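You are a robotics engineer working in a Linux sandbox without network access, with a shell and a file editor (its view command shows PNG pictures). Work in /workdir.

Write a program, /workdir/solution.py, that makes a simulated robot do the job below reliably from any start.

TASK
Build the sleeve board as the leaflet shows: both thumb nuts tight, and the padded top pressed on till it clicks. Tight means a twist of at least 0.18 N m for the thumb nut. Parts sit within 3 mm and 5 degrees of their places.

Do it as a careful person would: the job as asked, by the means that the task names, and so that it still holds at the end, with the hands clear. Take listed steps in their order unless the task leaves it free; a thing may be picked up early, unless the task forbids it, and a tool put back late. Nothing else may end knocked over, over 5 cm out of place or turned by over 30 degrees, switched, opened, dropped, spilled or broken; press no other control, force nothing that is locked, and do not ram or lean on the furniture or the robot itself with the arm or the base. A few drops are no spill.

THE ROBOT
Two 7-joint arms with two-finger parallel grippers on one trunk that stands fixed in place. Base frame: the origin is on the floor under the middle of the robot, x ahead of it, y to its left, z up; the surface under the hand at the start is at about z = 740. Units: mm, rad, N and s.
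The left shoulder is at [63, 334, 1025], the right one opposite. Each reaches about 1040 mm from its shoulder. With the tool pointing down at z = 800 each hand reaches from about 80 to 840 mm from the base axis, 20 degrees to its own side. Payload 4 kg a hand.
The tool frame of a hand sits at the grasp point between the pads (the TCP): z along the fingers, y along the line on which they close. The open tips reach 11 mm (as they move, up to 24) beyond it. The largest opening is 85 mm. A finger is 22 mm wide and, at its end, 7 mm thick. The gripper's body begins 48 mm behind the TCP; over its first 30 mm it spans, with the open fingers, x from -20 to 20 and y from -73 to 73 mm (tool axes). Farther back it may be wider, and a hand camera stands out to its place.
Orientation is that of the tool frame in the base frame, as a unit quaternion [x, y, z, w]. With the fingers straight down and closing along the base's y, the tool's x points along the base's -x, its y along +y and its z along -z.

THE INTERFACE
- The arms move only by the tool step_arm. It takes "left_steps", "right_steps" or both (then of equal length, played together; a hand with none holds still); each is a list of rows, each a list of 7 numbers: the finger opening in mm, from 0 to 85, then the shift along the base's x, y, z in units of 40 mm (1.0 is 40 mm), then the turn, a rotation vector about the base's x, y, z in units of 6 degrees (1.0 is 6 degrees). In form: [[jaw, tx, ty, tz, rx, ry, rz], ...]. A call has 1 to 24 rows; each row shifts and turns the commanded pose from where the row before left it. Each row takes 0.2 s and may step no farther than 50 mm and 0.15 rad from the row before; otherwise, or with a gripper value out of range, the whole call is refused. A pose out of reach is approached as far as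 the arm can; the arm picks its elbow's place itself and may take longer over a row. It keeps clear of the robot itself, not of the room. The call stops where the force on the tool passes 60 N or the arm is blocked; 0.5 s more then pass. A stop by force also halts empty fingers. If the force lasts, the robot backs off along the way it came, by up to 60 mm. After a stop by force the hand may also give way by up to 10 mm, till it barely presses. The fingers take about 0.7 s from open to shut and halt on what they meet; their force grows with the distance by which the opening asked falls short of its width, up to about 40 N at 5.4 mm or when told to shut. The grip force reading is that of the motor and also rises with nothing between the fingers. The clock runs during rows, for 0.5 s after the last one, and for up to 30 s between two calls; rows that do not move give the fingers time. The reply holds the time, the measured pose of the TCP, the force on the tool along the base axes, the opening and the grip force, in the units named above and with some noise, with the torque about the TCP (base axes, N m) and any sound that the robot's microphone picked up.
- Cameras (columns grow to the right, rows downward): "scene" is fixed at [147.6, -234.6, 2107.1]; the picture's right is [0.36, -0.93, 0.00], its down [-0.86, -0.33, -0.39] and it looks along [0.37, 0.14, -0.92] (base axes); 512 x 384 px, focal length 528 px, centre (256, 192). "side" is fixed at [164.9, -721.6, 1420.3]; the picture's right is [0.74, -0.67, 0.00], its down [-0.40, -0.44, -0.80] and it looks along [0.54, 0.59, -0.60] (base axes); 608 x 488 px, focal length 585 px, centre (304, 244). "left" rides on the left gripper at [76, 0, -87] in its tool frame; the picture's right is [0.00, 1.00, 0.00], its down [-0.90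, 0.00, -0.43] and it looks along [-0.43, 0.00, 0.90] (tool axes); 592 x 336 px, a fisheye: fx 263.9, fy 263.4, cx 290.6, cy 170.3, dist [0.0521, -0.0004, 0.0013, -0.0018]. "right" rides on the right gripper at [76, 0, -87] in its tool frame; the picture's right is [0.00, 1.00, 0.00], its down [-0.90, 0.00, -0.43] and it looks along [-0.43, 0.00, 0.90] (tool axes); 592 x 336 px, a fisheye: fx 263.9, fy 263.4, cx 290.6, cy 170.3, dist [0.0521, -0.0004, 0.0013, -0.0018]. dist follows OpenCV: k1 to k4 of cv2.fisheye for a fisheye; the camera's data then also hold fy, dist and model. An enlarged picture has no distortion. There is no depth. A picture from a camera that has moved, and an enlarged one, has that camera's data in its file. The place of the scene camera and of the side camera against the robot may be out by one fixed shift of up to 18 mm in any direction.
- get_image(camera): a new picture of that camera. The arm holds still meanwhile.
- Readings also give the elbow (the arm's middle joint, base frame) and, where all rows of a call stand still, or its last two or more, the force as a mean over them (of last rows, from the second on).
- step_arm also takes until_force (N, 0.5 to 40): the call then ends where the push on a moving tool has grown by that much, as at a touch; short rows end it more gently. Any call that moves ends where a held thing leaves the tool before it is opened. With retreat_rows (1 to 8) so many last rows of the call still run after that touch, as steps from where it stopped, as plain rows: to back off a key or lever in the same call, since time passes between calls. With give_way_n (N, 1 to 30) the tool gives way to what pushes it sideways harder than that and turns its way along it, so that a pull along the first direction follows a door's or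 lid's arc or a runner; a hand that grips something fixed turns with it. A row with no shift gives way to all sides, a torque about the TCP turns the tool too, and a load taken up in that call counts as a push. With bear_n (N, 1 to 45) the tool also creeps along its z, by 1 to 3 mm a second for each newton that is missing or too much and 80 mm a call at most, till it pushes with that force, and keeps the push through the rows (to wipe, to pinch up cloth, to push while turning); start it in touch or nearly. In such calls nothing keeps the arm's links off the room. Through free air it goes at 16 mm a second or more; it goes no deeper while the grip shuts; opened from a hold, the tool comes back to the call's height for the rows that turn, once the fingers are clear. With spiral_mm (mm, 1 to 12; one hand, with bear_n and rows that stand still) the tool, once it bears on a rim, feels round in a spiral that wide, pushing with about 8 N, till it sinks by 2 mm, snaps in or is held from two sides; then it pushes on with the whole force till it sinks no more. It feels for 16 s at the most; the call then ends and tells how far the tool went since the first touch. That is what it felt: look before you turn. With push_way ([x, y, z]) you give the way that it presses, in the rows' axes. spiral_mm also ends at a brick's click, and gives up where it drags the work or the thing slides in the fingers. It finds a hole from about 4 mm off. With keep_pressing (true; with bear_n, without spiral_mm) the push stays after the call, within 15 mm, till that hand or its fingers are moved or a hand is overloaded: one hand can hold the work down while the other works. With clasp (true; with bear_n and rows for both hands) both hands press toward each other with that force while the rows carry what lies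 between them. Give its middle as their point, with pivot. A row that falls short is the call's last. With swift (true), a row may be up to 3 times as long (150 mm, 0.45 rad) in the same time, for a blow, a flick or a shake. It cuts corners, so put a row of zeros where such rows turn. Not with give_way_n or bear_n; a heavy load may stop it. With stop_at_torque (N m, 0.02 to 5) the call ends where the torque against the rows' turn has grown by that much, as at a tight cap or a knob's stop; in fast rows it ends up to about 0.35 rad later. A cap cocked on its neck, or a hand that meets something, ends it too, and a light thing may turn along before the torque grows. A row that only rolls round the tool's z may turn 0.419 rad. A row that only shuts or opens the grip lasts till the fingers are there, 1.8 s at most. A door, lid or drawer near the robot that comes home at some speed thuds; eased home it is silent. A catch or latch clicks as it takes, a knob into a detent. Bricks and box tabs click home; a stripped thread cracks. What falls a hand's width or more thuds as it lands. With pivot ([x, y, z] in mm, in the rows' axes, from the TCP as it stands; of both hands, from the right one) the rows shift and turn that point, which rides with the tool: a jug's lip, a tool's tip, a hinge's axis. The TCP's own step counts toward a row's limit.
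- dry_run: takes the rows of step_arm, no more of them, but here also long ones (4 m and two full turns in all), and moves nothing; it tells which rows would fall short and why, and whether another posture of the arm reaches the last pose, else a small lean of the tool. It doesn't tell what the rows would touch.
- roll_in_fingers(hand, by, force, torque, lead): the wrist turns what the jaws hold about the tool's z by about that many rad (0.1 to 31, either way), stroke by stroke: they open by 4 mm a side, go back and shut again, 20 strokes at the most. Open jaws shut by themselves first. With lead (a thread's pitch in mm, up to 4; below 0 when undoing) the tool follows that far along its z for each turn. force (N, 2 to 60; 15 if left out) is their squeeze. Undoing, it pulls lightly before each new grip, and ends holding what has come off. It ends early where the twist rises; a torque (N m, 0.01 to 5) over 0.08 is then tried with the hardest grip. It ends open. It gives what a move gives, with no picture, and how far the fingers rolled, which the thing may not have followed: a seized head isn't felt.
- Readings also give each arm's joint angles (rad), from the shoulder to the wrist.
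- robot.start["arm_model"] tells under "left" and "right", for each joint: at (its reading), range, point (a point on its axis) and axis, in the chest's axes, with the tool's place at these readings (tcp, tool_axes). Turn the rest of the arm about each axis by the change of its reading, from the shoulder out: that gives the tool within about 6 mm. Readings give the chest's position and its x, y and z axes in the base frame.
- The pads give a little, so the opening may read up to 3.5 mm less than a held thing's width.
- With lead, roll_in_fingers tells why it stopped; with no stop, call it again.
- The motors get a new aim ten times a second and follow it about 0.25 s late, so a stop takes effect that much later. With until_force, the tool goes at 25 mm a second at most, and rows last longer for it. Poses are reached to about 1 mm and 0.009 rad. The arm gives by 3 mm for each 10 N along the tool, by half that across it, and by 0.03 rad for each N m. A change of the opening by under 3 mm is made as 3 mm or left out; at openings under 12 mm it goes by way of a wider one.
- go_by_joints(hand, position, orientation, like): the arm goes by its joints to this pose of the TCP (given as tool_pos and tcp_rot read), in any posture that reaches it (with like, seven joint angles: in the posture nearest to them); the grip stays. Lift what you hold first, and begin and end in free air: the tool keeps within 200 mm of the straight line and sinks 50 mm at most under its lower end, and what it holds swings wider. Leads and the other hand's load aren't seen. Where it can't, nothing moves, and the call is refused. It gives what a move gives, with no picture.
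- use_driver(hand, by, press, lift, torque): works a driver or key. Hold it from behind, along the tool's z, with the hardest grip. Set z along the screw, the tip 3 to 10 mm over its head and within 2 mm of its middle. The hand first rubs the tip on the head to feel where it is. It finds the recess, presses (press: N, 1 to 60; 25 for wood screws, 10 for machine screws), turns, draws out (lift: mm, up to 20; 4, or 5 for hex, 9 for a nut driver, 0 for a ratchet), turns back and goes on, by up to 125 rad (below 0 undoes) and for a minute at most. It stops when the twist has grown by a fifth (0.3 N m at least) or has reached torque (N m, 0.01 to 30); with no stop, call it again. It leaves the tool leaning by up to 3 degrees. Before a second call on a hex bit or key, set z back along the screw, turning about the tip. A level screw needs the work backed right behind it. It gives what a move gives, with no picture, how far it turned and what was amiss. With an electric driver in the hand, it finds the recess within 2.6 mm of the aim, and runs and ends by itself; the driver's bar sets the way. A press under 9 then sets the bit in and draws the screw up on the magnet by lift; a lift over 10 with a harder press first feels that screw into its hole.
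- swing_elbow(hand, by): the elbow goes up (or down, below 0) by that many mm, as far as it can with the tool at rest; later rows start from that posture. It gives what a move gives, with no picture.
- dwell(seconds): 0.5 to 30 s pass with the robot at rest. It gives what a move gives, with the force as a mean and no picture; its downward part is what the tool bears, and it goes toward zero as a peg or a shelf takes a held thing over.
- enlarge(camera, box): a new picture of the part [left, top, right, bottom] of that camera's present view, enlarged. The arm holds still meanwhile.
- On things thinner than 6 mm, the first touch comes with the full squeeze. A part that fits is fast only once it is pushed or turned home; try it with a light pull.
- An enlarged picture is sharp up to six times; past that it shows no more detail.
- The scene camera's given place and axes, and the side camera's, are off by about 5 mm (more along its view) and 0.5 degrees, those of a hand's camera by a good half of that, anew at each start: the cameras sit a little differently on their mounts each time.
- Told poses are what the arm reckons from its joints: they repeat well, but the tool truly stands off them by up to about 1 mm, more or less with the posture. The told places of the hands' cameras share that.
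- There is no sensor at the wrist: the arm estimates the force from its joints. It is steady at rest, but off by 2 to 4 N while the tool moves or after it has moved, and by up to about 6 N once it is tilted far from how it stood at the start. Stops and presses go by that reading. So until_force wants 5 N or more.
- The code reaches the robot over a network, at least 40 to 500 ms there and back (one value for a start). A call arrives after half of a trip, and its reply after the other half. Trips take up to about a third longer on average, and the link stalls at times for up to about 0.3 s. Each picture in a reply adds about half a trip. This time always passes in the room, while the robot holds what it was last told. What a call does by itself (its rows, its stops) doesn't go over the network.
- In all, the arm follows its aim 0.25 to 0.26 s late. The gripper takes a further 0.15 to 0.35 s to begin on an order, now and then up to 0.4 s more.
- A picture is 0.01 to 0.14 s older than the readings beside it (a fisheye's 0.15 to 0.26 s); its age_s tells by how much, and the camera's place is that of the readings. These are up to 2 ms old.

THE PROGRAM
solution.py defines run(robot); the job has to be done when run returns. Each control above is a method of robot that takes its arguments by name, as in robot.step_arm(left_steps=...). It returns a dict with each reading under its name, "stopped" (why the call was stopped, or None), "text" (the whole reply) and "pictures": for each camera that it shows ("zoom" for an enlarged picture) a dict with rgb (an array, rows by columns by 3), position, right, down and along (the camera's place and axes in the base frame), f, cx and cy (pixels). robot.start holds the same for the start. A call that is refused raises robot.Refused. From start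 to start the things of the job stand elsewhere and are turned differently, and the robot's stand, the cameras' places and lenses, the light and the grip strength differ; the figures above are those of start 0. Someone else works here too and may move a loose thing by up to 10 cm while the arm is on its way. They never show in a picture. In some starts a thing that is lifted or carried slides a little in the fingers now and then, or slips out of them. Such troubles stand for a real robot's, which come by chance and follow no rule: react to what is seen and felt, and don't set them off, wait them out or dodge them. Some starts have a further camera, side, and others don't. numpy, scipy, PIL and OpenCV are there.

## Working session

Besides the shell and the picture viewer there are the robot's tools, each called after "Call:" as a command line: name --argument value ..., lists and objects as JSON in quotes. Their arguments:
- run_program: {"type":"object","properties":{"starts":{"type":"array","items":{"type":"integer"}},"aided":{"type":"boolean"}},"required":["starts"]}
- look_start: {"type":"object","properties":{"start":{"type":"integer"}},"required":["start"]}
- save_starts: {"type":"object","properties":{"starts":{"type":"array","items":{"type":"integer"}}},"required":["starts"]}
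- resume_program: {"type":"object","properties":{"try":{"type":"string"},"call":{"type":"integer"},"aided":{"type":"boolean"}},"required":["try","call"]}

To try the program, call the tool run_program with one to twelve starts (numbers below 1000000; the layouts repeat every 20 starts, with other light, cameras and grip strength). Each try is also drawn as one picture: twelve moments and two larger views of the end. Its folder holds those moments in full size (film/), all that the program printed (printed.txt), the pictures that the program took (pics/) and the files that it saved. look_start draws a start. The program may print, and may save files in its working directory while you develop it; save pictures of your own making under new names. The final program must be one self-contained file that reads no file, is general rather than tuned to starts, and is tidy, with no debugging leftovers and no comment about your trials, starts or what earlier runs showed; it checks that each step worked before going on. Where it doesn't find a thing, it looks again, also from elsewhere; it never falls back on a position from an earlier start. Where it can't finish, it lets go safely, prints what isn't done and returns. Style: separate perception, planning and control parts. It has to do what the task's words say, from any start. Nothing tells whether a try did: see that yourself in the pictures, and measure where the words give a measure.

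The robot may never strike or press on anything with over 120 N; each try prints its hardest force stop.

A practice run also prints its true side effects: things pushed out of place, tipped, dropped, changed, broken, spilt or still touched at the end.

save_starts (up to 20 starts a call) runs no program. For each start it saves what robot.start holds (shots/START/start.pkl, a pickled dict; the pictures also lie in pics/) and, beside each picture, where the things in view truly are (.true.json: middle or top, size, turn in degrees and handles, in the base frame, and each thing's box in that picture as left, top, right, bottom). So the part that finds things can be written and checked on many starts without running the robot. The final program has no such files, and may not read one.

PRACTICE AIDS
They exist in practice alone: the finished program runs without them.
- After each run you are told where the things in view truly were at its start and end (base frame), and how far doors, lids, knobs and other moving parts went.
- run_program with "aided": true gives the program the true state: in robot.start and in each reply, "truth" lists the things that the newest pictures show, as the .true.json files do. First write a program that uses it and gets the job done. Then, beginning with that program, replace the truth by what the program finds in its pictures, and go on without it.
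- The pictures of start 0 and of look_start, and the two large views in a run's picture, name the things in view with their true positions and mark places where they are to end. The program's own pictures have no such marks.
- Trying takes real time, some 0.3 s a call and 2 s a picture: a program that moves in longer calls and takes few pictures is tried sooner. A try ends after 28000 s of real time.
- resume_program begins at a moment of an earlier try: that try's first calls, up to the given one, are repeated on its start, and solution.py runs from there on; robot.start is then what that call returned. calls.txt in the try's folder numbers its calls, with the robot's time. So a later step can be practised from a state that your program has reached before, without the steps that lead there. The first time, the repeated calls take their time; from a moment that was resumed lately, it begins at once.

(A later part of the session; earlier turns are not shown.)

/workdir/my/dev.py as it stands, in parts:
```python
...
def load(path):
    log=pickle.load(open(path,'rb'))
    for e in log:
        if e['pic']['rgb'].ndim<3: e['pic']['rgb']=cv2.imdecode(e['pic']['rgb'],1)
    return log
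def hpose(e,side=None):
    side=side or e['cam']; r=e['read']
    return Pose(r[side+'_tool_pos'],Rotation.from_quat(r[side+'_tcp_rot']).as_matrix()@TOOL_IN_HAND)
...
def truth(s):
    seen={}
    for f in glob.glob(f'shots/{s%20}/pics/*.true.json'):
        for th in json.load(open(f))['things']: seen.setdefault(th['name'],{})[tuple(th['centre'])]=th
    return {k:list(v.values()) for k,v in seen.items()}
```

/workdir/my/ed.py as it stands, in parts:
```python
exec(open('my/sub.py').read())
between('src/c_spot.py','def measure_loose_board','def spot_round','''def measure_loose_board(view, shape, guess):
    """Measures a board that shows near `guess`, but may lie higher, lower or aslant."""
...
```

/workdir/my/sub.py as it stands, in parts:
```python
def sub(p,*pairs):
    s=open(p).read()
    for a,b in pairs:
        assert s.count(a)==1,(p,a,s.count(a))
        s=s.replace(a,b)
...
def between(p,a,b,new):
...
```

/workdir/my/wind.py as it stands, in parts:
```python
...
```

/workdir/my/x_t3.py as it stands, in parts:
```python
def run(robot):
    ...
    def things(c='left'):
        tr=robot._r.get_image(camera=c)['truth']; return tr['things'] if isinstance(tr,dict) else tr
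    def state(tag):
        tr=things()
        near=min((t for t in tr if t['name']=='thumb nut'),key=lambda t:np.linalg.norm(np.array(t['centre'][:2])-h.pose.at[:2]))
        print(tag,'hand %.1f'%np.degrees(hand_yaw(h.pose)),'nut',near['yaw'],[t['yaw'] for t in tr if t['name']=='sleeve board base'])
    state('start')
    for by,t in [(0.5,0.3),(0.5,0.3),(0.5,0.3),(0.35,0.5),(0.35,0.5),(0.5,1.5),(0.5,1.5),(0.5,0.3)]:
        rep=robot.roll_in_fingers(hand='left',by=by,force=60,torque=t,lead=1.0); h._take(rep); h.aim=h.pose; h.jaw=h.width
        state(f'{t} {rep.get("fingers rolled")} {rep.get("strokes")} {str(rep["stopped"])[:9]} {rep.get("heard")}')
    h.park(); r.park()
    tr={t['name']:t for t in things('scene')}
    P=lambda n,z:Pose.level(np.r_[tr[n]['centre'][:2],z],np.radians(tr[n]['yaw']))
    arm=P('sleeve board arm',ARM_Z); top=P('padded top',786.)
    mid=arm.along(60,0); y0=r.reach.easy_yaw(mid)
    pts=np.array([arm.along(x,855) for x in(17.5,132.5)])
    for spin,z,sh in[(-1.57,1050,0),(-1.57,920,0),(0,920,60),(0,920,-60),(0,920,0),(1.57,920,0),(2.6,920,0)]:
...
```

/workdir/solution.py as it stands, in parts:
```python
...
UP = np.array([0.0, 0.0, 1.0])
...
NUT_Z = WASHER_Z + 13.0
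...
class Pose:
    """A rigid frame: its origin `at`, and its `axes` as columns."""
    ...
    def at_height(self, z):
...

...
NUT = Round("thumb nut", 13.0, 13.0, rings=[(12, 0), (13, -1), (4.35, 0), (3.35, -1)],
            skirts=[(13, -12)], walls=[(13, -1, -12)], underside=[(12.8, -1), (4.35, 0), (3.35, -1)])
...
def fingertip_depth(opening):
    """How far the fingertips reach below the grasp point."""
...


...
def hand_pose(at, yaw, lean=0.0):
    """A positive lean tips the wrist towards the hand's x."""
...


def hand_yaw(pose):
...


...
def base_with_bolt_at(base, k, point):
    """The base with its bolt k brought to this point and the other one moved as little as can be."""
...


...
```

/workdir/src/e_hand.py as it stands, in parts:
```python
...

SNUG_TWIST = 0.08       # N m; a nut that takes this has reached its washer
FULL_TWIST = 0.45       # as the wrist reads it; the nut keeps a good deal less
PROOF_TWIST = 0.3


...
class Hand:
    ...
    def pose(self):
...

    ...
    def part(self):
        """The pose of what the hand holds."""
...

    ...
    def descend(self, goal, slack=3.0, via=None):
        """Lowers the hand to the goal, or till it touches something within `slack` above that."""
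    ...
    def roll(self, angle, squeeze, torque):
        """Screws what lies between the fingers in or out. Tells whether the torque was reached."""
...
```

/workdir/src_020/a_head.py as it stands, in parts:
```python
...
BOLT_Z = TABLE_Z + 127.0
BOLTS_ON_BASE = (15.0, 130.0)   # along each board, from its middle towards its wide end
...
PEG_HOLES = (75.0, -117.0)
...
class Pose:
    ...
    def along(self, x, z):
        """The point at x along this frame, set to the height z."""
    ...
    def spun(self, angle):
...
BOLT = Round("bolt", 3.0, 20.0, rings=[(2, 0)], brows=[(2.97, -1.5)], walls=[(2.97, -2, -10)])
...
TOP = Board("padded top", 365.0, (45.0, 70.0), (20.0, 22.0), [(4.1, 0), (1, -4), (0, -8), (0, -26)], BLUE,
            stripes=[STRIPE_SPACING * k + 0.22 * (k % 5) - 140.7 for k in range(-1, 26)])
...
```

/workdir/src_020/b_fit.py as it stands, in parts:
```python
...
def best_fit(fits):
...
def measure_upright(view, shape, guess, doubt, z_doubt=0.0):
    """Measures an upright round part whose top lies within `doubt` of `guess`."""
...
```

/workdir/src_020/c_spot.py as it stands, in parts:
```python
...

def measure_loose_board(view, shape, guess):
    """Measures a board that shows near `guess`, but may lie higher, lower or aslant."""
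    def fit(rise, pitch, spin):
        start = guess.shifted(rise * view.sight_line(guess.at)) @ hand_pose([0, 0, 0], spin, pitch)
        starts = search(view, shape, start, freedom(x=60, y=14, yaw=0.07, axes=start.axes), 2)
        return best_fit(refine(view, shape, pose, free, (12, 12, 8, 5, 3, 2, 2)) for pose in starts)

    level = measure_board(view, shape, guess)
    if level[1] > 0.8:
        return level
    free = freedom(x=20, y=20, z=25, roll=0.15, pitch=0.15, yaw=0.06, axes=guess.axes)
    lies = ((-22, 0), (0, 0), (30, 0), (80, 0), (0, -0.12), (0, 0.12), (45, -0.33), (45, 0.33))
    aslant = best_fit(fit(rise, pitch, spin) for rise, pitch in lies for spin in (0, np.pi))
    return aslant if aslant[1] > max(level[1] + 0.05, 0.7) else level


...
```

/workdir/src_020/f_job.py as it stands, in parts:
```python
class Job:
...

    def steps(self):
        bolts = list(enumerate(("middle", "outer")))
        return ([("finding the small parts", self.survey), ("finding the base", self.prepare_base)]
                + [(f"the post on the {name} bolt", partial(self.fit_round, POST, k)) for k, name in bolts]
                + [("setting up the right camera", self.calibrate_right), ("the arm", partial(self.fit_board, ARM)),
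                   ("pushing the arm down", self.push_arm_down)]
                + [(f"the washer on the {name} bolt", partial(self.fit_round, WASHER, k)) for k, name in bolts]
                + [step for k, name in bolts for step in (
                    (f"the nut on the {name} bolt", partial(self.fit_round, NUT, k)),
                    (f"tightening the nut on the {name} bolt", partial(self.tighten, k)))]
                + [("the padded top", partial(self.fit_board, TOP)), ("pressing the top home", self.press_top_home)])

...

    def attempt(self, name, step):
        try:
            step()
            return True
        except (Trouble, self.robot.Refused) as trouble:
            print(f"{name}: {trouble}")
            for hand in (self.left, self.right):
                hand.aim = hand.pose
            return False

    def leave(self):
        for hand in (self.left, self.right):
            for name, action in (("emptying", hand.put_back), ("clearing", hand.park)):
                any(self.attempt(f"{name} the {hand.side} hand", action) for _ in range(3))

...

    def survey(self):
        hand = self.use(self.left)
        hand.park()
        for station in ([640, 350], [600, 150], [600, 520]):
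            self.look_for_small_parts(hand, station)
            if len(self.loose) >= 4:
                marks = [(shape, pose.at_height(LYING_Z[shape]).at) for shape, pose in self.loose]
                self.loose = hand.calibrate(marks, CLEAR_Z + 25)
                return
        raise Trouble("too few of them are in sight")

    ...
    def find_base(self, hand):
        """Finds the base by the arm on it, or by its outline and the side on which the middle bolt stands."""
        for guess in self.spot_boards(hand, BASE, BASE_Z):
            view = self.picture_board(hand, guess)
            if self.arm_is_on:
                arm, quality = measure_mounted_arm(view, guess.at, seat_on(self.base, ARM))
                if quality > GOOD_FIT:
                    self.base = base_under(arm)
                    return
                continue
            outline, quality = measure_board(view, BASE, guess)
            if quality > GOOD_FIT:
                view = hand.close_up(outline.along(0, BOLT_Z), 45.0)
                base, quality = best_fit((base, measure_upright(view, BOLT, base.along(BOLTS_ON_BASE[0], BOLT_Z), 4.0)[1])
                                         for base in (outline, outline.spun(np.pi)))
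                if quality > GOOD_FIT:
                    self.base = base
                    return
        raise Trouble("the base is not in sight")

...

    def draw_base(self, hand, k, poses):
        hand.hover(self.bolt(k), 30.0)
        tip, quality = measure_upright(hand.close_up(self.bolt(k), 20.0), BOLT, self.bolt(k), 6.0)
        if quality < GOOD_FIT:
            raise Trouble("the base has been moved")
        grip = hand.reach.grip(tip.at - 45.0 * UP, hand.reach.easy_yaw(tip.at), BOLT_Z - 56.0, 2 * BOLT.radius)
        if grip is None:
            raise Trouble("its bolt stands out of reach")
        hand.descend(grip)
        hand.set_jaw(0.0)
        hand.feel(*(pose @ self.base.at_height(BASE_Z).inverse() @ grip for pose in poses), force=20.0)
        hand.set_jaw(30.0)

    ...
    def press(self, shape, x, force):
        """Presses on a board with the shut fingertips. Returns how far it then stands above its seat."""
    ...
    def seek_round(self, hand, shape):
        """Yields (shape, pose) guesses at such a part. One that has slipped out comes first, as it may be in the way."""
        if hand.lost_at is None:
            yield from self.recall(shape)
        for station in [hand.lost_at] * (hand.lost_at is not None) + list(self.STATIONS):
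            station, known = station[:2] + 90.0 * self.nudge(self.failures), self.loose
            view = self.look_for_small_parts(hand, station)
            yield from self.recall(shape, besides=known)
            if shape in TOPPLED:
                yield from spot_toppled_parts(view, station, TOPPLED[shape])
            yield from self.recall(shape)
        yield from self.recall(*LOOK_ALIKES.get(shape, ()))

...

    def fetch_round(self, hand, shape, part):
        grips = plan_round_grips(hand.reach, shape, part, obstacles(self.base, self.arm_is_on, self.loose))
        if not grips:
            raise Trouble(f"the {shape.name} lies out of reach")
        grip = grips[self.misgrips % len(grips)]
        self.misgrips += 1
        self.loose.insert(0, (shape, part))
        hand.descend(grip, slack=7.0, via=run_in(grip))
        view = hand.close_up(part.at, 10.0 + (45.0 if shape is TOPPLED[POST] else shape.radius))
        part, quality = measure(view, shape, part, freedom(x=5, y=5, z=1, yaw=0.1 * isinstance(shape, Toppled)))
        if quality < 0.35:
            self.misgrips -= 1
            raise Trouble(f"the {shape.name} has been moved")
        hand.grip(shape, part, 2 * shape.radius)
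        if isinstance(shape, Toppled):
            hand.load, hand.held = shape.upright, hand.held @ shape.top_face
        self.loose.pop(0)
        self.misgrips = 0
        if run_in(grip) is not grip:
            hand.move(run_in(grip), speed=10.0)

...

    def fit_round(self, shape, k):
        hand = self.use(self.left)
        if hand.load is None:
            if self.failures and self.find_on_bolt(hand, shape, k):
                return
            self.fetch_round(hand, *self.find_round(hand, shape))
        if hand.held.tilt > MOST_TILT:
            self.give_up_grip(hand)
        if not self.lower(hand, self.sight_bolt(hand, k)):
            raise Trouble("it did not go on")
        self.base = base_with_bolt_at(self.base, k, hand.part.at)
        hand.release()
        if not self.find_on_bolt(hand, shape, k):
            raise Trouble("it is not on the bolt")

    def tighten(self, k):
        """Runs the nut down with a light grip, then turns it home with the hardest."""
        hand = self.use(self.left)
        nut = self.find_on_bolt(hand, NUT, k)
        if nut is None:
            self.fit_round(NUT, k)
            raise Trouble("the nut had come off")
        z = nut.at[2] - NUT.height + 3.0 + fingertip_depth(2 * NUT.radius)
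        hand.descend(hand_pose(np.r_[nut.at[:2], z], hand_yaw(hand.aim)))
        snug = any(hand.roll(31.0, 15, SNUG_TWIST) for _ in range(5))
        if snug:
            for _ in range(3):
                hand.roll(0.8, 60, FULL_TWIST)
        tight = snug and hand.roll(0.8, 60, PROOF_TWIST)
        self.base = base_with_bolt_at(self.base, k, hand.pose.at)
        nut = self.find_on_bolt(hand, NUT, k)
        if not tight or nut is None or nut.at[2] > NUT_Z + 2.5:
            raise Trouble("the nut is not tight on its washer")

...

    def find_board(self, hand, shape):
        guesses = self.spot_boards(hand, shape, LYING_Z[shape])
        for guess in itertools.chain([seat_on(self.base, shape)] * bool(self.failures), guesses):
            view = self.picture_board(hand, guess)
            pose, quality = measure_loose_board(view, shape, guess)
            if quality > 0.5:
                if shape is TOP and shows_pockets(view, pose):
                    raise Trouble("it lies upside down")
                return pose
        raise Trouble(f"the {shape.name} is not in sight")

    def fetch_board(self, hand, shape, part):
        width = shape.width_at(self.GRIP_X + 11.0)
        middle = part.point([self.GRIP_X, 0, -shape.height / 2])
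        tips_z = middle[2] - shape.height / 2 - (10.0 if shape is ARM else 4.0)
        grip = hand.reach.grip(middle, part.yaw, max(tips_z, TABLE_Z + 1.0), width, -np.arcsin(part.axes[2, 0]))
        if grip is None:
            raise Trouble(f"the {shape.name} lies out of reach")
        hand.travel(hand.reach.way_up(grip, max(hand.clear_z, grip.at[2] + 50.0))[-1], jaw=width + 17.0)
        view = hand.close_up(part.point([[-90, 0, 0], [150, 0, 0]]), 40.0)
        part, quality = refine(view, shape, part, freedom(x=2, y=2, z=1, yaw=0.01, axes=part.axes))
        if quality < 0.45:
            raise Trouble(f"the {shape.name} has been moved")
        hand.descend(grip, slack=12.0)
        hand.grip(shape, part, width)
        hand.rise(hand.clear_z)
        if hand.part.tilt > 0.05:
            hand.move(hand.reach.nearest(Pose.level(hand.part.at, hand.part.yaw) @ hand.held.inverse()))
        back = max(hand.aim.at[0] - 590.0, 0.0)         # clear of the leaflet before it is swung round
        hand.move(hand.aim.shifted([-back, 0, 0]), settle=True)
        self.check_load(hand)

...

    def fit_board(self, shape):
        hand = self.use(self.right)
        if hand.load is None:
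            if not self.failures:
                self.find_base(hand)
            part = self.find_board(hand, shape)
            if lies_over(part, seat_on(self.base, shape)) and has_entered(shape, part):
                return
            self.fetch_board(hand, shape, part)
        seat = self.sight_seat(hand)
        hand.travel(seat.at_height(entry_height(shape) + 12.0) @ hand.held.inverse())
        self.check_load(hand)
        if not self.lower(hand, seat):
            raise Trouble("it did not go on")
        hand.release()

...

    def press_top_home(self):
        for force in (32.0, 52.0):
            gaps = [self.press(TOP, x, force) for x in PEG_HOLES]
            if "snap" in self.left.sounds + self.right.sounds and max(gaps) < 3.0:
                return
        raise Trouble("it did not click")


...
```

```bash
cd /workdir && tail -45 runs/010*/solution.py | head -5 >/dev/null; grep -n "^def run\|^def _exp\|^def exp" runs/010*/solution.py; awk '/others/{f=1} f' runs/010*/solution.py | head -32 | cut -c1-200; cut -c1-150 runs/011*/printed.txt | head -30; python3 - <<'E'
exec(open('/workdir/my/dev.py').read())
for r in('009_start54','009_start23'):
  for e in pickle.load(open(f'/workdir/runs/{r}/log.pkl','rb')):
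    if e['cam']=='left' and e['n']>120: print(r[-2:],e['n'],e['tag'],e['load'],round(np.degrees(hand_yaw(hpose(e))),1),hpose(e).at.round(), round(np.degrees(Pose(*e['base']).yaw),1))
print([ (t['centre'],t.get('turn',t)) for s in (54,23) for t in truth(s)['thumb nut']][::2])
E
```

```text
1260:def run(robot):
1267:def run(robot):
1348:def run(robot):
        print(tag,'hand %.1f'%np.degrees(hand_yaw(h.pose)),'nut',near['yaw'],'others',[t['yaw'] for t in tr if t['name'] in('sleeve board base','sleeve board arm')],'Tz %.2f+-%.2f'%(np.mean(T),np.std(
    def own(steps):
        state('open'); h.set_jaw(0); state('shut')
        for a in steps:
            h.play([h._row(rotation=np.array([0,0,-a]))]); h.aim=h.aim.moved(np.r_[0,0,0,0,0,-a]); state(' turn')
        h.set_jaw(40); state('open')
    def goto(xy,z):
        y=h.reach.easy_yaw(xy)
        h.travel(hand_pose(np.r_[xy,h.clear_z],y),jaw=42); h.descend(hand_pose(np.r_[xy,z],y))
    def rolls(ts):
        for t in ts:
            st=h.roll(0.8,t); state(f'roll {t} {h.reading.get("fingers rolled")} {str(st)[:40]} {h.reading.get("heard")}',1)
    outer=h.pose.at[:2].copy()
    goto(outer,876); own([0.04]*10+[0.1]*3)
    rolls([0.2,0.3,0.3,0.4,0.5])
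    goto(np.array([622.8,13.7]),876); own([0.04]*6+[0.1]*2)
    rolls([0.3,0.4,0.5,0.7,1.0,1.5])


# ---- dev tracing
import pickle as _pk, time as _time, sys as _sys
_ARM={'left': {'at': [-0.5702, 0.62832, -1.2802, 1.55718, 0.6072, 1.41319, 2.38656], 'range': [[-3.05433, 3.05433], [-2.19911, 2.19911], [-3.05433, 3.05433], [0.03491, 2.53073], [-3.05433, 3.05433], [
_LOG=[]; _JOB=[None]
def _stack():
    f=_sys._getframe(2); o=[]
    while f:
        if type(f.f_locals.get('self')).__name__=='Job' and f.f_code.co_name not in('attempt','build','<genexpr>'): o.append(f.f_code.co_name)
        f=f.f_back
    return '<'.join(o[:2])
class _Traced:
    def __init__(s,r):
        s._r=r; s.start=dict(r.start); s.Refused=r.Refused; s.n=0; s.last=r.start; s.tag=''; s.tt={}
start hand 29.9 nut -98.0 [-169.0]
0.3 0.506 1 None None hand 1.3 nut -111.0 [-169.0]
0.3 0.035 2 the twist None hand -8.3 nut -121.0 [-169.0]
0.3 0.017 2 the twist None hand -11.8 nut -125.0 [-169.0]
0.5 0.017 2 the twist None hand 22.1 nut -134.0 [-169.0]
0.5 0.017 2 the twist None hand 19.9 nut -136.0 [-169.0]
1.5 0.506 1 None None hand -9.1 nut -136.0 [-169.0]
1.5 0.506 1 None None hand 7.5 nut -136.0 [-169.0]
0.3 0.0 2 the twist None hand 7.6 nut -136.0 [-169.0]
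real 302 {'roll_in_fingers': 212, 'step_arm': 59, 'get_image': 2, 'enlarge': 22}
Traceback (most recent call last):
  File "solution.py", line 1367, in run
    try: _run2(robot)
         ~~~~~^^^^^^^
  File "solution.py", line 1374, in _run2
    try: _run(T)
         ~~~~^^^
  File "solution.py", line 1299, in run
    job.fetch_board(r,TOP)
    ~~~~~~~~~~~~~~~^^^^^^^
  File "solution.py", line 1188, in fetch_board
    raise Trouble(f"the {shape.name} has been moved")
<run_path>.Trouble: the padded top has been moved
54 126 check_seated<fit_round None 150.7 [625.  13. 911.] 128.3
54 128 fetch_round<fit_round None 173.2 [569. 271. 911.] 128.3
54 132 fetch_round<fit_round None 173.5 [570. 270. 775.] 128.3
54 136 sight_bolt<fit_round washer 155.6 [531. 114. 896.] 128.3
54 144 check_seated<fit_round None 155.0 [554. 104. 910.] 128.3
54 146 fetch_round<fit_round None -175.5 [606. 370. 911.] 128.3
54 150 fetch_round<fit_round None -176.0 [608. 369. 774.] 128.3
54 154 sight_bolt<fit_round thumb nut 150.5 [604.  26. 901.] 128.3
54 168 check_seated<tighten None 125.3 [623.  14. 911.] 128.3
54 170 fetch_round<fit_round None 175.0 [624. 281. 910.] 128.3
54 174 fetch_round<fit_round None 174.8 [624. 280. 774.] 128.3
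54 178 sight_bolt<fit_round thumb nut 155.6 [531. 114. 901.] 128.3
54 190 check_seated<tighten None 7.2 [551. 103. 910.] 128.3
54 192  None 155.2 [555. 103. 911.] 128.3
54 197  None 155.5 [551. 103. 876.] 128.3
54 210  None 149.3 [551. 103. 875.] 128.3
54 233 find_board<find_base None -120.7 [ 635.   33. 1051.] 128.3
54 235 find_board<find_base None -119.2 [ 609.   72. 1052.] 128.3
54 237 find_board<find_base None -121.4 [ 622.   35. 1051.] 128.3
54 238 find_board<find_base None -121.4 [ 622.   35. 1051.] 128.3
54 240 find_board<find_base None -140.5 [ 494. -149. 1050.] 128.3
54 242 find_board<find_base None -89.8 [ 601.  370. 1051.] 128.3
54 244 find_board<find_base None -118.4 [ 640.   60. 1051.] 128.3
54 251 find_board<find_base None -120.6 [ 636.   33. 1050.] 128.3
54 253 find_board<find_base None -119.1 [ 609.   72. 1050.] 128.3
54 255 find_board<find_base None -121.4 [ 622.   35. 1050.] 128.3
54 256 find_board<find_base None -121.4 [ 622.   35. 1050.] 128.3
54 258 find_board<find_base None -140.7 [ 492. -150. 1050.] 128.3
54 260 find_board<find_base None -90.2 [ 601.  370. 1051.] 128.3
54 262 find_board<find_base None -118.5 [ 640.   60. 1050.] 128.3
54 269 find_board<find_base None -120.7 [ 635.   33. 1051.] 128.3
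54 271 find_board<find_base None -119.1 [ 608.   76. 1051.] 128.3
54 273 find_board<find_base None -121.4 [ 622.   35. 1052.] 128.3
54 274 find_board<find_base None -121.4 [ 622.   35. 1052.] 128.3
54 276 find_board<find_base None -140.7 [ 493. -150. 1052.] 128.3
54 278 find_board<find_base None -90.1 [ 601.  370. 1051.] 128.3
54 280 find_board<find_base None -119.1 [ 643.   49. 1051.] 128.3
54 287 find_board<find_base None -120.7 [ 634.   35. 1051.] 128.3
54 289 find_board<find_base None -119.3 [ 607.   72. 1051.] 128.3
54 291 find_board<find_base None -121.6 [ 620.   35. 1051.] 128.3
54 292 find_board<find_base None -121.6 [ 620.   35. 1051.] 128.3
54 294 find_board<find_base None -140.5 [ 492. -150. 1051.] 128.3
54 296 find_board<find_base None -90.2 [ 599.  371. 1051.] 128.3
54 298 find_board<find_base None -118.6 [ 638.   60. 1051.] 128.3
54 305 find_board<find_base None -120.9 [ 635.   32. 1051.] 128.3
54 306 find_board<find_base None -120.9 [ 635.   32. 1051.] 128.3
54 308 find_board<find_base None -121.4 [ 622.   33. 1050.] 128.3
54 309 find_board<find_base None -121.4 [ 622.   33. 1050.] 128.3
54 311 find_board<find_base None -140.7 [ 494. -151. 1050.] 128.3
54 313 find_board<find_base None -90.1 [ 600.  369. 1050.] 128.3
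54 315 find_board<find_base None -118.7 [ 643.   55. 1050.] 128.3
54 322 find_board<find_base None -121.0 [ 636.   32. 1050.] 128.3
54 324 find_board<find_base None -119.2 [ 609.   71. 1050.] 128.3
54 326 find_board<find_base None -121.4 [ 622.   34. 1050.] 128.3
54 327 find_board<find_base None -121.4 [ 622.   34. 1050.] 128.3
54 329 find_board<find_base None -140.8 [ 493. -151. 1050.] 128.3
54 331 find_board<find_base None -90.1 [ 601.  370. 1050.] 128.3
54 333 find_board<find_base None -118.9 [ 640.   59. 1050.] 128.3
23 127 check_seated<fit_round None 132.4 [ 458. -108.  910.] -169.4
23 129 fetch_round<fit_round None -179.2 [683. 339. 910.] -169.4
23 133 fetch_round<fit_round None -179.2 [683. 339. 771.] -169.4
23 137 sight_bolt<fit_round thumb nut 141.4 [551. -70. 901.] -169.4
23 151 check_seated<tighten None 29.5 [560. -83. 910.] -169.4
23 155 check_seated<tighten None 29.5 [560. -83. 911.] -169.4
23 159 check_seated<tighten None 29.5 [560. -83. 911.] -169.4
23 163 check_seated<tighten None 29.5 [560. -83. 911.] -169.4
23 167 check_seated<tighten None 29.5 [560. -83. 911.] -169.4
23 171 check_seated<tighten None 29.5 [560. -83. 911.] -169.4
[([607.0, 369.0, 752.0], {'name': 'thumb nut', 'centre': [607.0, 369.0, 752.0], 'size': [26.0, 26.0, 13.0], 'yaw': -79.0, 'tilt': 0, 'foot_top_z': [746.0, 759.0], 'box': [358, 185, 375, 203]}), ([683.0, 339.0, 752.0], {'name': 'thumb nut', 'centre': [683.0, 339.0, 752.0], 'size': [26.0, 26.0, 13.0], 'yaw': -79.0, 'tilt': 0, 'foot_top_z': [746.0, 759.0], 'box': [304, 222, 318, 237]})]
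```

```bash
cd /workdir; grep -E "#(23[3-9]|24[0-9]) " -A1 runs/020_start1305/trace.txt | grep -v " pic " | sed -E 's/ \([0-9]+s\)//; s/ +/ /g; s/lead=1.0//; s/tighten roll l//' | cut -c1-200 | head -24
```

```text
 #233 453.1 tighten step l [558.4, 65.0, 911.1] F[-1.4, 0.0, 0.5] Tz-0.06 w40.8 j-0.14 
 #234 455.3 tighten step l until=7.0 [558.3, 65.2, 884.8] F[-2.5, -0.4, 0.6] Tz-0.05 w40.8 j-0.14 
 #235 519.0  by=31.0 force=15 torqu=0.08  [559.1, 64.4, 884.3] F[-0.8, 0.8, 1.0] Tz-0.1 w38.4 j2.84 {'fingers rolled': 15.882, 'strokes': 6} 
 #236 578.9  by=31.0 force=15 torqu=0.08  [559.0, 64.6, 884.8] F[-2.1, 0.0, 0.9] Tz0.0 w38.0 j2.85 {'fingers rolled': 12.566, 'strokes': 5} 
 #237 634.0  by=31.0 force=15 torqu=0.08  [558.2, 65.0, 884.7] F[0.3, 0.3, 1.0] Tz0.01 w36.0 j2.07 {'fingers rolled': 8.762, 'strokes': 5} the twist at the wrist rose to the torque asked for
 #238 648.8  by=0.8 force=60 torqu=0.45  [558.5, 65.3, 884.8] F[-1.7, -0.2, 1.8] Tz0.08 w36.0 j2.62 {'fingers rolled': 0.332, 'strokes': 2} the twist at the wrist rose to the torque asked for
 #239 662.3  by=0.8 force=60 torqu=0.45  [558.2, 66.6, 890.4] F[-0.8, -1.1, 2.1] Tz-0.12 w0.0 j1.79 {'fingers rolled': 0.0, 'strokes': 0} the grip shut on nothing
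tightening the nut on the middle bolt: nothing lies between the fingers
 #240 663.1 find_on_bolt<tighten step l [558.4, 66.4, 911.7] F[-1.3, -0.8, 0.5] Tz0.03 w0.0 j1.80 
 #241 667.5 find_on_bolt<tighten step l [558.7, 65.0, 911.4] F[-1.3, 0.2, 0.9] Tz-0.13 w40.8 j-0.04 
 = measure_upright ['thumb nut'] ([559.14 64.72 865.3 ] r[0. 0. 0.] 0.81)
 #243 668.7 tighten step l [559.6, 63.9, 911.3] F[-1.5, -1.4, 1.0] Tz0.07 w40.8 j-0.04 
 #244 671.1 tighten step l until=7.0 [559.1, 64.3, 878.5] F[-2.3, -0.7, 1.4] Tz-0.14 w40.8 j-0.04 
 #245 682.7  by=31.0 force=15 torqu=0.08  [559.5, 64.9, 879.0] F[-0.7, -1.1, 0.5] Tz-0.06 w37.2 j-0.06 {'fingers rolled': 0.0, 'strokes': 2} the twist at the wrist rose to the torque asked for
 #246 695.9  by=0.8 force=60 torqu=0.45  [559.7, 64.8, 879.1] F[-2.1, -0.4, 2.7] Tz0.0 w36.4 j0.08 {'fingers rolled': 0.035, 'strokes': 2} the twist at the wrist rose to the torque asked for
 #247 709.5  by=0.8 force=60 torqu=0.45  [559.7, 64.7, 879.2] F[-2.1, -0.3, -0.6] Tz-0.12 w36.4 j0.12 {'fingers rolled': 0.017, 'strokes': 2} the twist at the wrist rose to the torque asked for
 #248 722.9  by=0.8 force=60 torqu=0.45  [559.8, 64.8, 879.1] F[-1.0, 0.2, 0.9] Tz0.06 w36.4 j0.14 {'fingers rolled': 0.017, 'strokes': 2} the twist at the wrist rose to the torque asked for
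 #249 735.5  by=0.8 force=60 torqu=0.3  [559.9, 64.7, 879.2] F[-3.3, -0.5, 0.6] Tz-0.01 w37.2 j0.14 {'fingers rolled': 0.017, 'strokes': 2} the twist at the wrist rose to the torque asked for
 #250 736.5 find_on_bolt<tighten step l [559.8, 64.7, 911.1] F[-1.3, -1.4, 0.0] Tz0.07 w37.2 j0.14 
```

```bash
cd /workdir && grep -H -B1 "slipped out" runs/0{1[2-9],20}*/trace.txt | grep -v "slipped out\|^--" | sed -E 's/runs.//; s/.trace.txt-//; s/ \([0-9]+s\)//; s/ +/ /g; s/F\[.*j[-0-9.]+//; s/: the held thing left the tool//' | cut -c1-150
```

```text
012_start1002 #160 315.4 sight_bolt<fit_round step l [610.8, 483.5, 871.8]  stopped in row 5 (left hand)
012_start1002 #181 360.2 sight_bolt<fit_round step l [559.8, 159.7, 914.3]  {'heard': 'thud'} stopped in row 9 (left hand)
012_start1005 #66 139.8 sight_bolt<fit_round step l [713.0, 260.8, 953.9]  
012_start1005 #218 446.9 sight_bolt<fit_round step l [651.0, 264.3, 867.6]  stopped in row 5 (left hand)
013_start1103 #270 965.6 fetch_board<fit_board step r [731.0, -391.0, 863.9]  stopped in row 5 (right hand)
013_start1104 #176 349.0 sight_bolt<fit_round step l [662.2, 307.4, 910.0]  {'heard': 'thud'} stopped in row 7 (left hand)
013_start1107 #240 927.8 fetch_board<fit_board step r [790.4, -282.7, 844.1]  stopped in row 5 (right hand)
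013_start1110 #45 98.2 sight_bolt<fit_round step l [705.1, 361.4, 938.1]  stopped in row 6 (left hand)
013_start1114 #64 136.2 sight_bolt<fit_round step l [686.1, 292.6, 920.9]  stopped in row 6 (left hand)
014_start1201 #65 137.7 sight_bolt<fit_round step l [773.3, 233.6, 875.9]  stopped in row 5 (left hand)
014_start1201 #89 190.3 sight_bolt<fit_round step l [562.6, -91.3, 945.7]  {'heard': 'thud'} stopped in row 14 (left hand)
014_start1201 #334 886.5 sight_bolt<fit_round step l [709.6, 320.7, 886.3]  stopped in row 6 (left hand)
014_start1219 #209 661.9 sight_bolt<fit_round step l [601.8, 241.9, 860.1]  stopped in row 5 (left hand)
016_start2105 #260 559.4 look_down_on<stand_up step l [430.8, 412.9, 915.7]  {'heard': 'thud'} stopped in row 7 (left hand)
017_start2103 #30 74.0 sight_bolt<fit_round step l [759.7, 260.3, 899.0]  stopped in row 5 (left hand)
017_start2108 #37 75.7 lower<fit_round step l until=7.0 [643.6, -11.5, 870.4]  stopped in row 1 (left hand)
017_start2117 #47 105.5 sight_bolt<fit_round step l [679.7, 243.7, 924.7]  stopped in row 6 (left hand)
017_start2117 #69 152.0 sight_bolt<fit_round step l [681.0, 248.0, 896.1]  stopped in row 5 (left hand)
017_start2117 #92 196.8 sight_bolt<fit_round step l [681.2, 247.7, 902.9]  stopped in row 5 (left hand)
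017_start2117 #432 910.2 sight_bolt<fit_round step l [603.9, 323.1, 894.6]  stopped in row 6 (left hand)
018_start2103 #563 1520.2 sight_bolt<fit_round step l [438.8, 329.0, 845.4]  stopped in row 4 (left hand)
018_start2108 #353 718.8 sight_bolt<fit_round step l [645.9, 130.1, 911.3]  stopped in row 1 (left hand)
019_start2112 #65 136.7 sight_bolt<fit_round step l [687.1, 319.4, 908.7]  stopped in row 5 (left hand)
020_start1306 #46 94.6 sight_bolt<fit_round step l [685.9, 269.7, 906.2]  stopped in row 5 (left hand)
020_start1309 #252 981.4 fetch_board<fit_board step r [626.4, -395.7, 860.8]  stopped in row 5 (right hand)
```

```bash
cd /workdir && cat > /tmp/e4.py <<'E'
exec(open('my/sub.py').read())
between('src/f_job.py',"        z = nut.at[2] - NUT.height + 3.0","        self.base = base_with_bolt_at(self.base, k, hand.pose.at)",
"""        above_nut = fingertip_depth(2 * NUT.radius) - NUT.height + 3.0
        hand.descend(hand_pose(nut.at + above_nut * UP, hand_yaw(hand.aim)))
        snug = any(hand.roll(31.0, 15, SNUG_TWIST) for _ in range(5))
        if snug:
            hand.descend(hand.pose.at_height(NUT_Z + above_nut))
            for _ in range(3):
                hand.roll(0.8, 60, FULL_TWIST)
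        tight = snug and hand.roll(0.8, 60, np.interp(self.failures, (0, 4), PROOF_TWISTS))
""")
sub('src/e_hand.py',("""SNUG_TWIST = 0.08       # N m; a nut that takes this has reached its washer
FULL_TWIST = 0.45       # as the wrist reads it; the nut keeps a good deal less
PROOF_TWIST = 0.3
""","""SNUG_TWIST = 0.08               # N m; a nut that takes this has reached its washer
FULL_TWIST = 0.45               # as the wrist reads it; the nut keeps less
PROOF_TWISTS = (0.3, 0.22)      # what a tight nut has to bear: at first, and where the fingers keep slipping
"""))
E
python3 /tmp/e4.py && my/build.sh final && awk 'length>120{print FILENAME": "FNR": "length}' src/*.py; python3 - <<'E'
import re,ast
s=open('/workdir/solution.py').read(); t=ast.parse(s); names=set()
for n in ast.walk(t):
    if isinstance(n,(ast.FunctionDef,ast.ClassDef)): names.add(n.name)
    if isinstance(n,ast.Name) and isinstance(n.ctx,ast.Store): names.add(n.id)
    if isinstance(n,ast.Attribute) and isinstance(n.ctx,ast.Store): names.add(n.attr)
print([n for n in names if len(re.findall(r'\b'+n+r'\b',s))<2])
for f in ast.walk(t):
    if isinstance(f,ast.FunctionDef):
        st={n.id for n in ast.walk(f) if isinstance(n,ast.Name) and isinstance(n.ctx,ast.Store)}|{a.arg for a in f.args.args}
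        ld={n.id for n in ast.walk(f) if isinstance(n,ast.Name) and isinstance(n.ctx,ast.Load)}
        if st-ld-{'_','self'}: print(f.name,st-ld-{'_','self'})
print([f.name for f in ast.walk(t) if isinstance(f,ast.FunctionDef) and not ast.get_docstring(f) and f.end_lineno-f.lineno>6])
E
```

```text
src/f_job.py: 137: 122
src/f_job.py: 238: 121
['__matmul__']
edges {'eye'}
['edges', 'edges', '__init__', '_trace', 'edges', '__init__', '__init__', '__init__', 'steps', 'attempt', 'survey', 'draw_base', 'fetch_round', 'fit_round', 'find_board', 'fetch_board', 'fit_board']
```

```bash
cd /workdir && cat > /tmp/e5.py <<'E'
exec(open('my/sub.py').read())
sub('src/f_job.py',
("""                base, quality = best_fit((base, measure_upright(view, BOLT, base.along(BOLTS_ON_BASE[0], BOLT_Z), 4.0)[1])
                                         for base in (outline, outline.spun(np.pi)))
""","""                base, quality = orient_base(view, outline)
"""),
('''"""Yields (shape, pose) guesses at such a part. One that has slipped out comes first, as it may be in the way."""''',
 '''"""Yields (shape, pose) guesses at such a part. One that has slipped out may be in the way and comes first."""'''),
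("""    def steps(self):
""",'''    def steps(self):
        """The (name, action) of each step. An action raises Trouble if it fails, and can then be run again."""
'''),
("""    def attempt(self, name, step):
""",'''    def attempt(self, name, step):
        """Runs a step once. Tells whether it worked."""
'''),
("""    def leave(self):
""",'''    def leave(self):
        """Sets down what is still held and takes both hands clear."""
'''),
("""    def survey(self):
""",'''    def survey(self):
        """Finds the small parts, and sets up the left camera by them."""
'''),
("""    def draw_base(self, hand, k, poses):
""",'''    def draw_base(self, hand, k, poses):
        """Takes the base by its bolt k and slides it through these poses."""
'''),
("""    def fetch_round(self, hand, shape, part):
""",'''    def fetch_round(self, hand, shape, part):
        """Comes down on the part, looks that it is still there and grips it."""
'''),
("""    def fit_round(self, shape, k):
""",'''    def fit_round(self, shape, k):
        """Puts such a part on the bolt k, and looks that it is there."""
'''),
("""    def find_board(self, hand, shape):
""",'''    def find_board(self, hand, shape):
        """The pose of the board, wherever it lies: it may already be on the work."""
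'''),
("""    def fetch_board(self, hand, shape, part):
""",'''    def fetch_board(self, hand, shape, part):
        """Grips the board where it balances, lifts it clear and looks how it sits."""
'''),
("""    def fit_board(self, shape):
""",'''    def fit_board(self, shape):
        """Lays the arm over the bolts, or the top with its pegs in the arm."""
'''),
("""    def press_top_home(self):
        for force in (32.0, 52.0):
            gaps = [self.press(TOP, x, force) for x in PEG_HOLES]
            if "snap" in self.left.sounds + self.right.sounds and max(gaps) < 3.0:
""",'''    def has_clicked(self):
        return "snap" in self.left.sounds + self.right.sounds

    def press_top_home(self):
        """Presses over both pegs till the top has clicked and lies flat on the arm."""
        if self.failures and not self.has_clicked():
            self.fit_board(TOP)
        for force in (32.0, 52.0):
            gaps = [self.press(TOP, x, force) for x in PEG_HOLES]
            if self.has_clicked() and max(gaps) < 3.0:
'''))
sub('src/c_spot.py',("""def measure_loose_board(""",'''def orient_base(view, outline):
    """The base with this outline, so turned that the picture shows its middle bolt, and the fit's quality."""
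    return best_fit((base, measure_upright(view, BOLT, base.along(BOLTS_ON_BASE[0], BOLT_Z), 4.0)[1])
                    for base in (outline, outline.spun(np.pi)))


def measure_loose_board('''))
E
python3 /tmp/e5.py && my/build.sh && awk 'length>120{print FILENAME": "FNR": "length}' src/*.py; for r in runs/020*; do grep "heard': 'snap" $r/trace.txt | sed -E 's/.*F(\[[^]]*\]).*/\1/' | tr '\n' ' '; done; echo
```

```text
[-7.6, -4.8, 26.5] [-4.3, -6.5, 26.9] [-7.2, -5.4, 28.8] [-5.8, -3.4, 29.2] [-10.1, -7.3, 23.6] [-5.9, -6.8, 27.6] [-3.4, -3.1, 24.5] [-8.8, -4.8, 26.0] [-6.8, -2.6, 22.6] [-4.5, -3.2, 23.6] 
```

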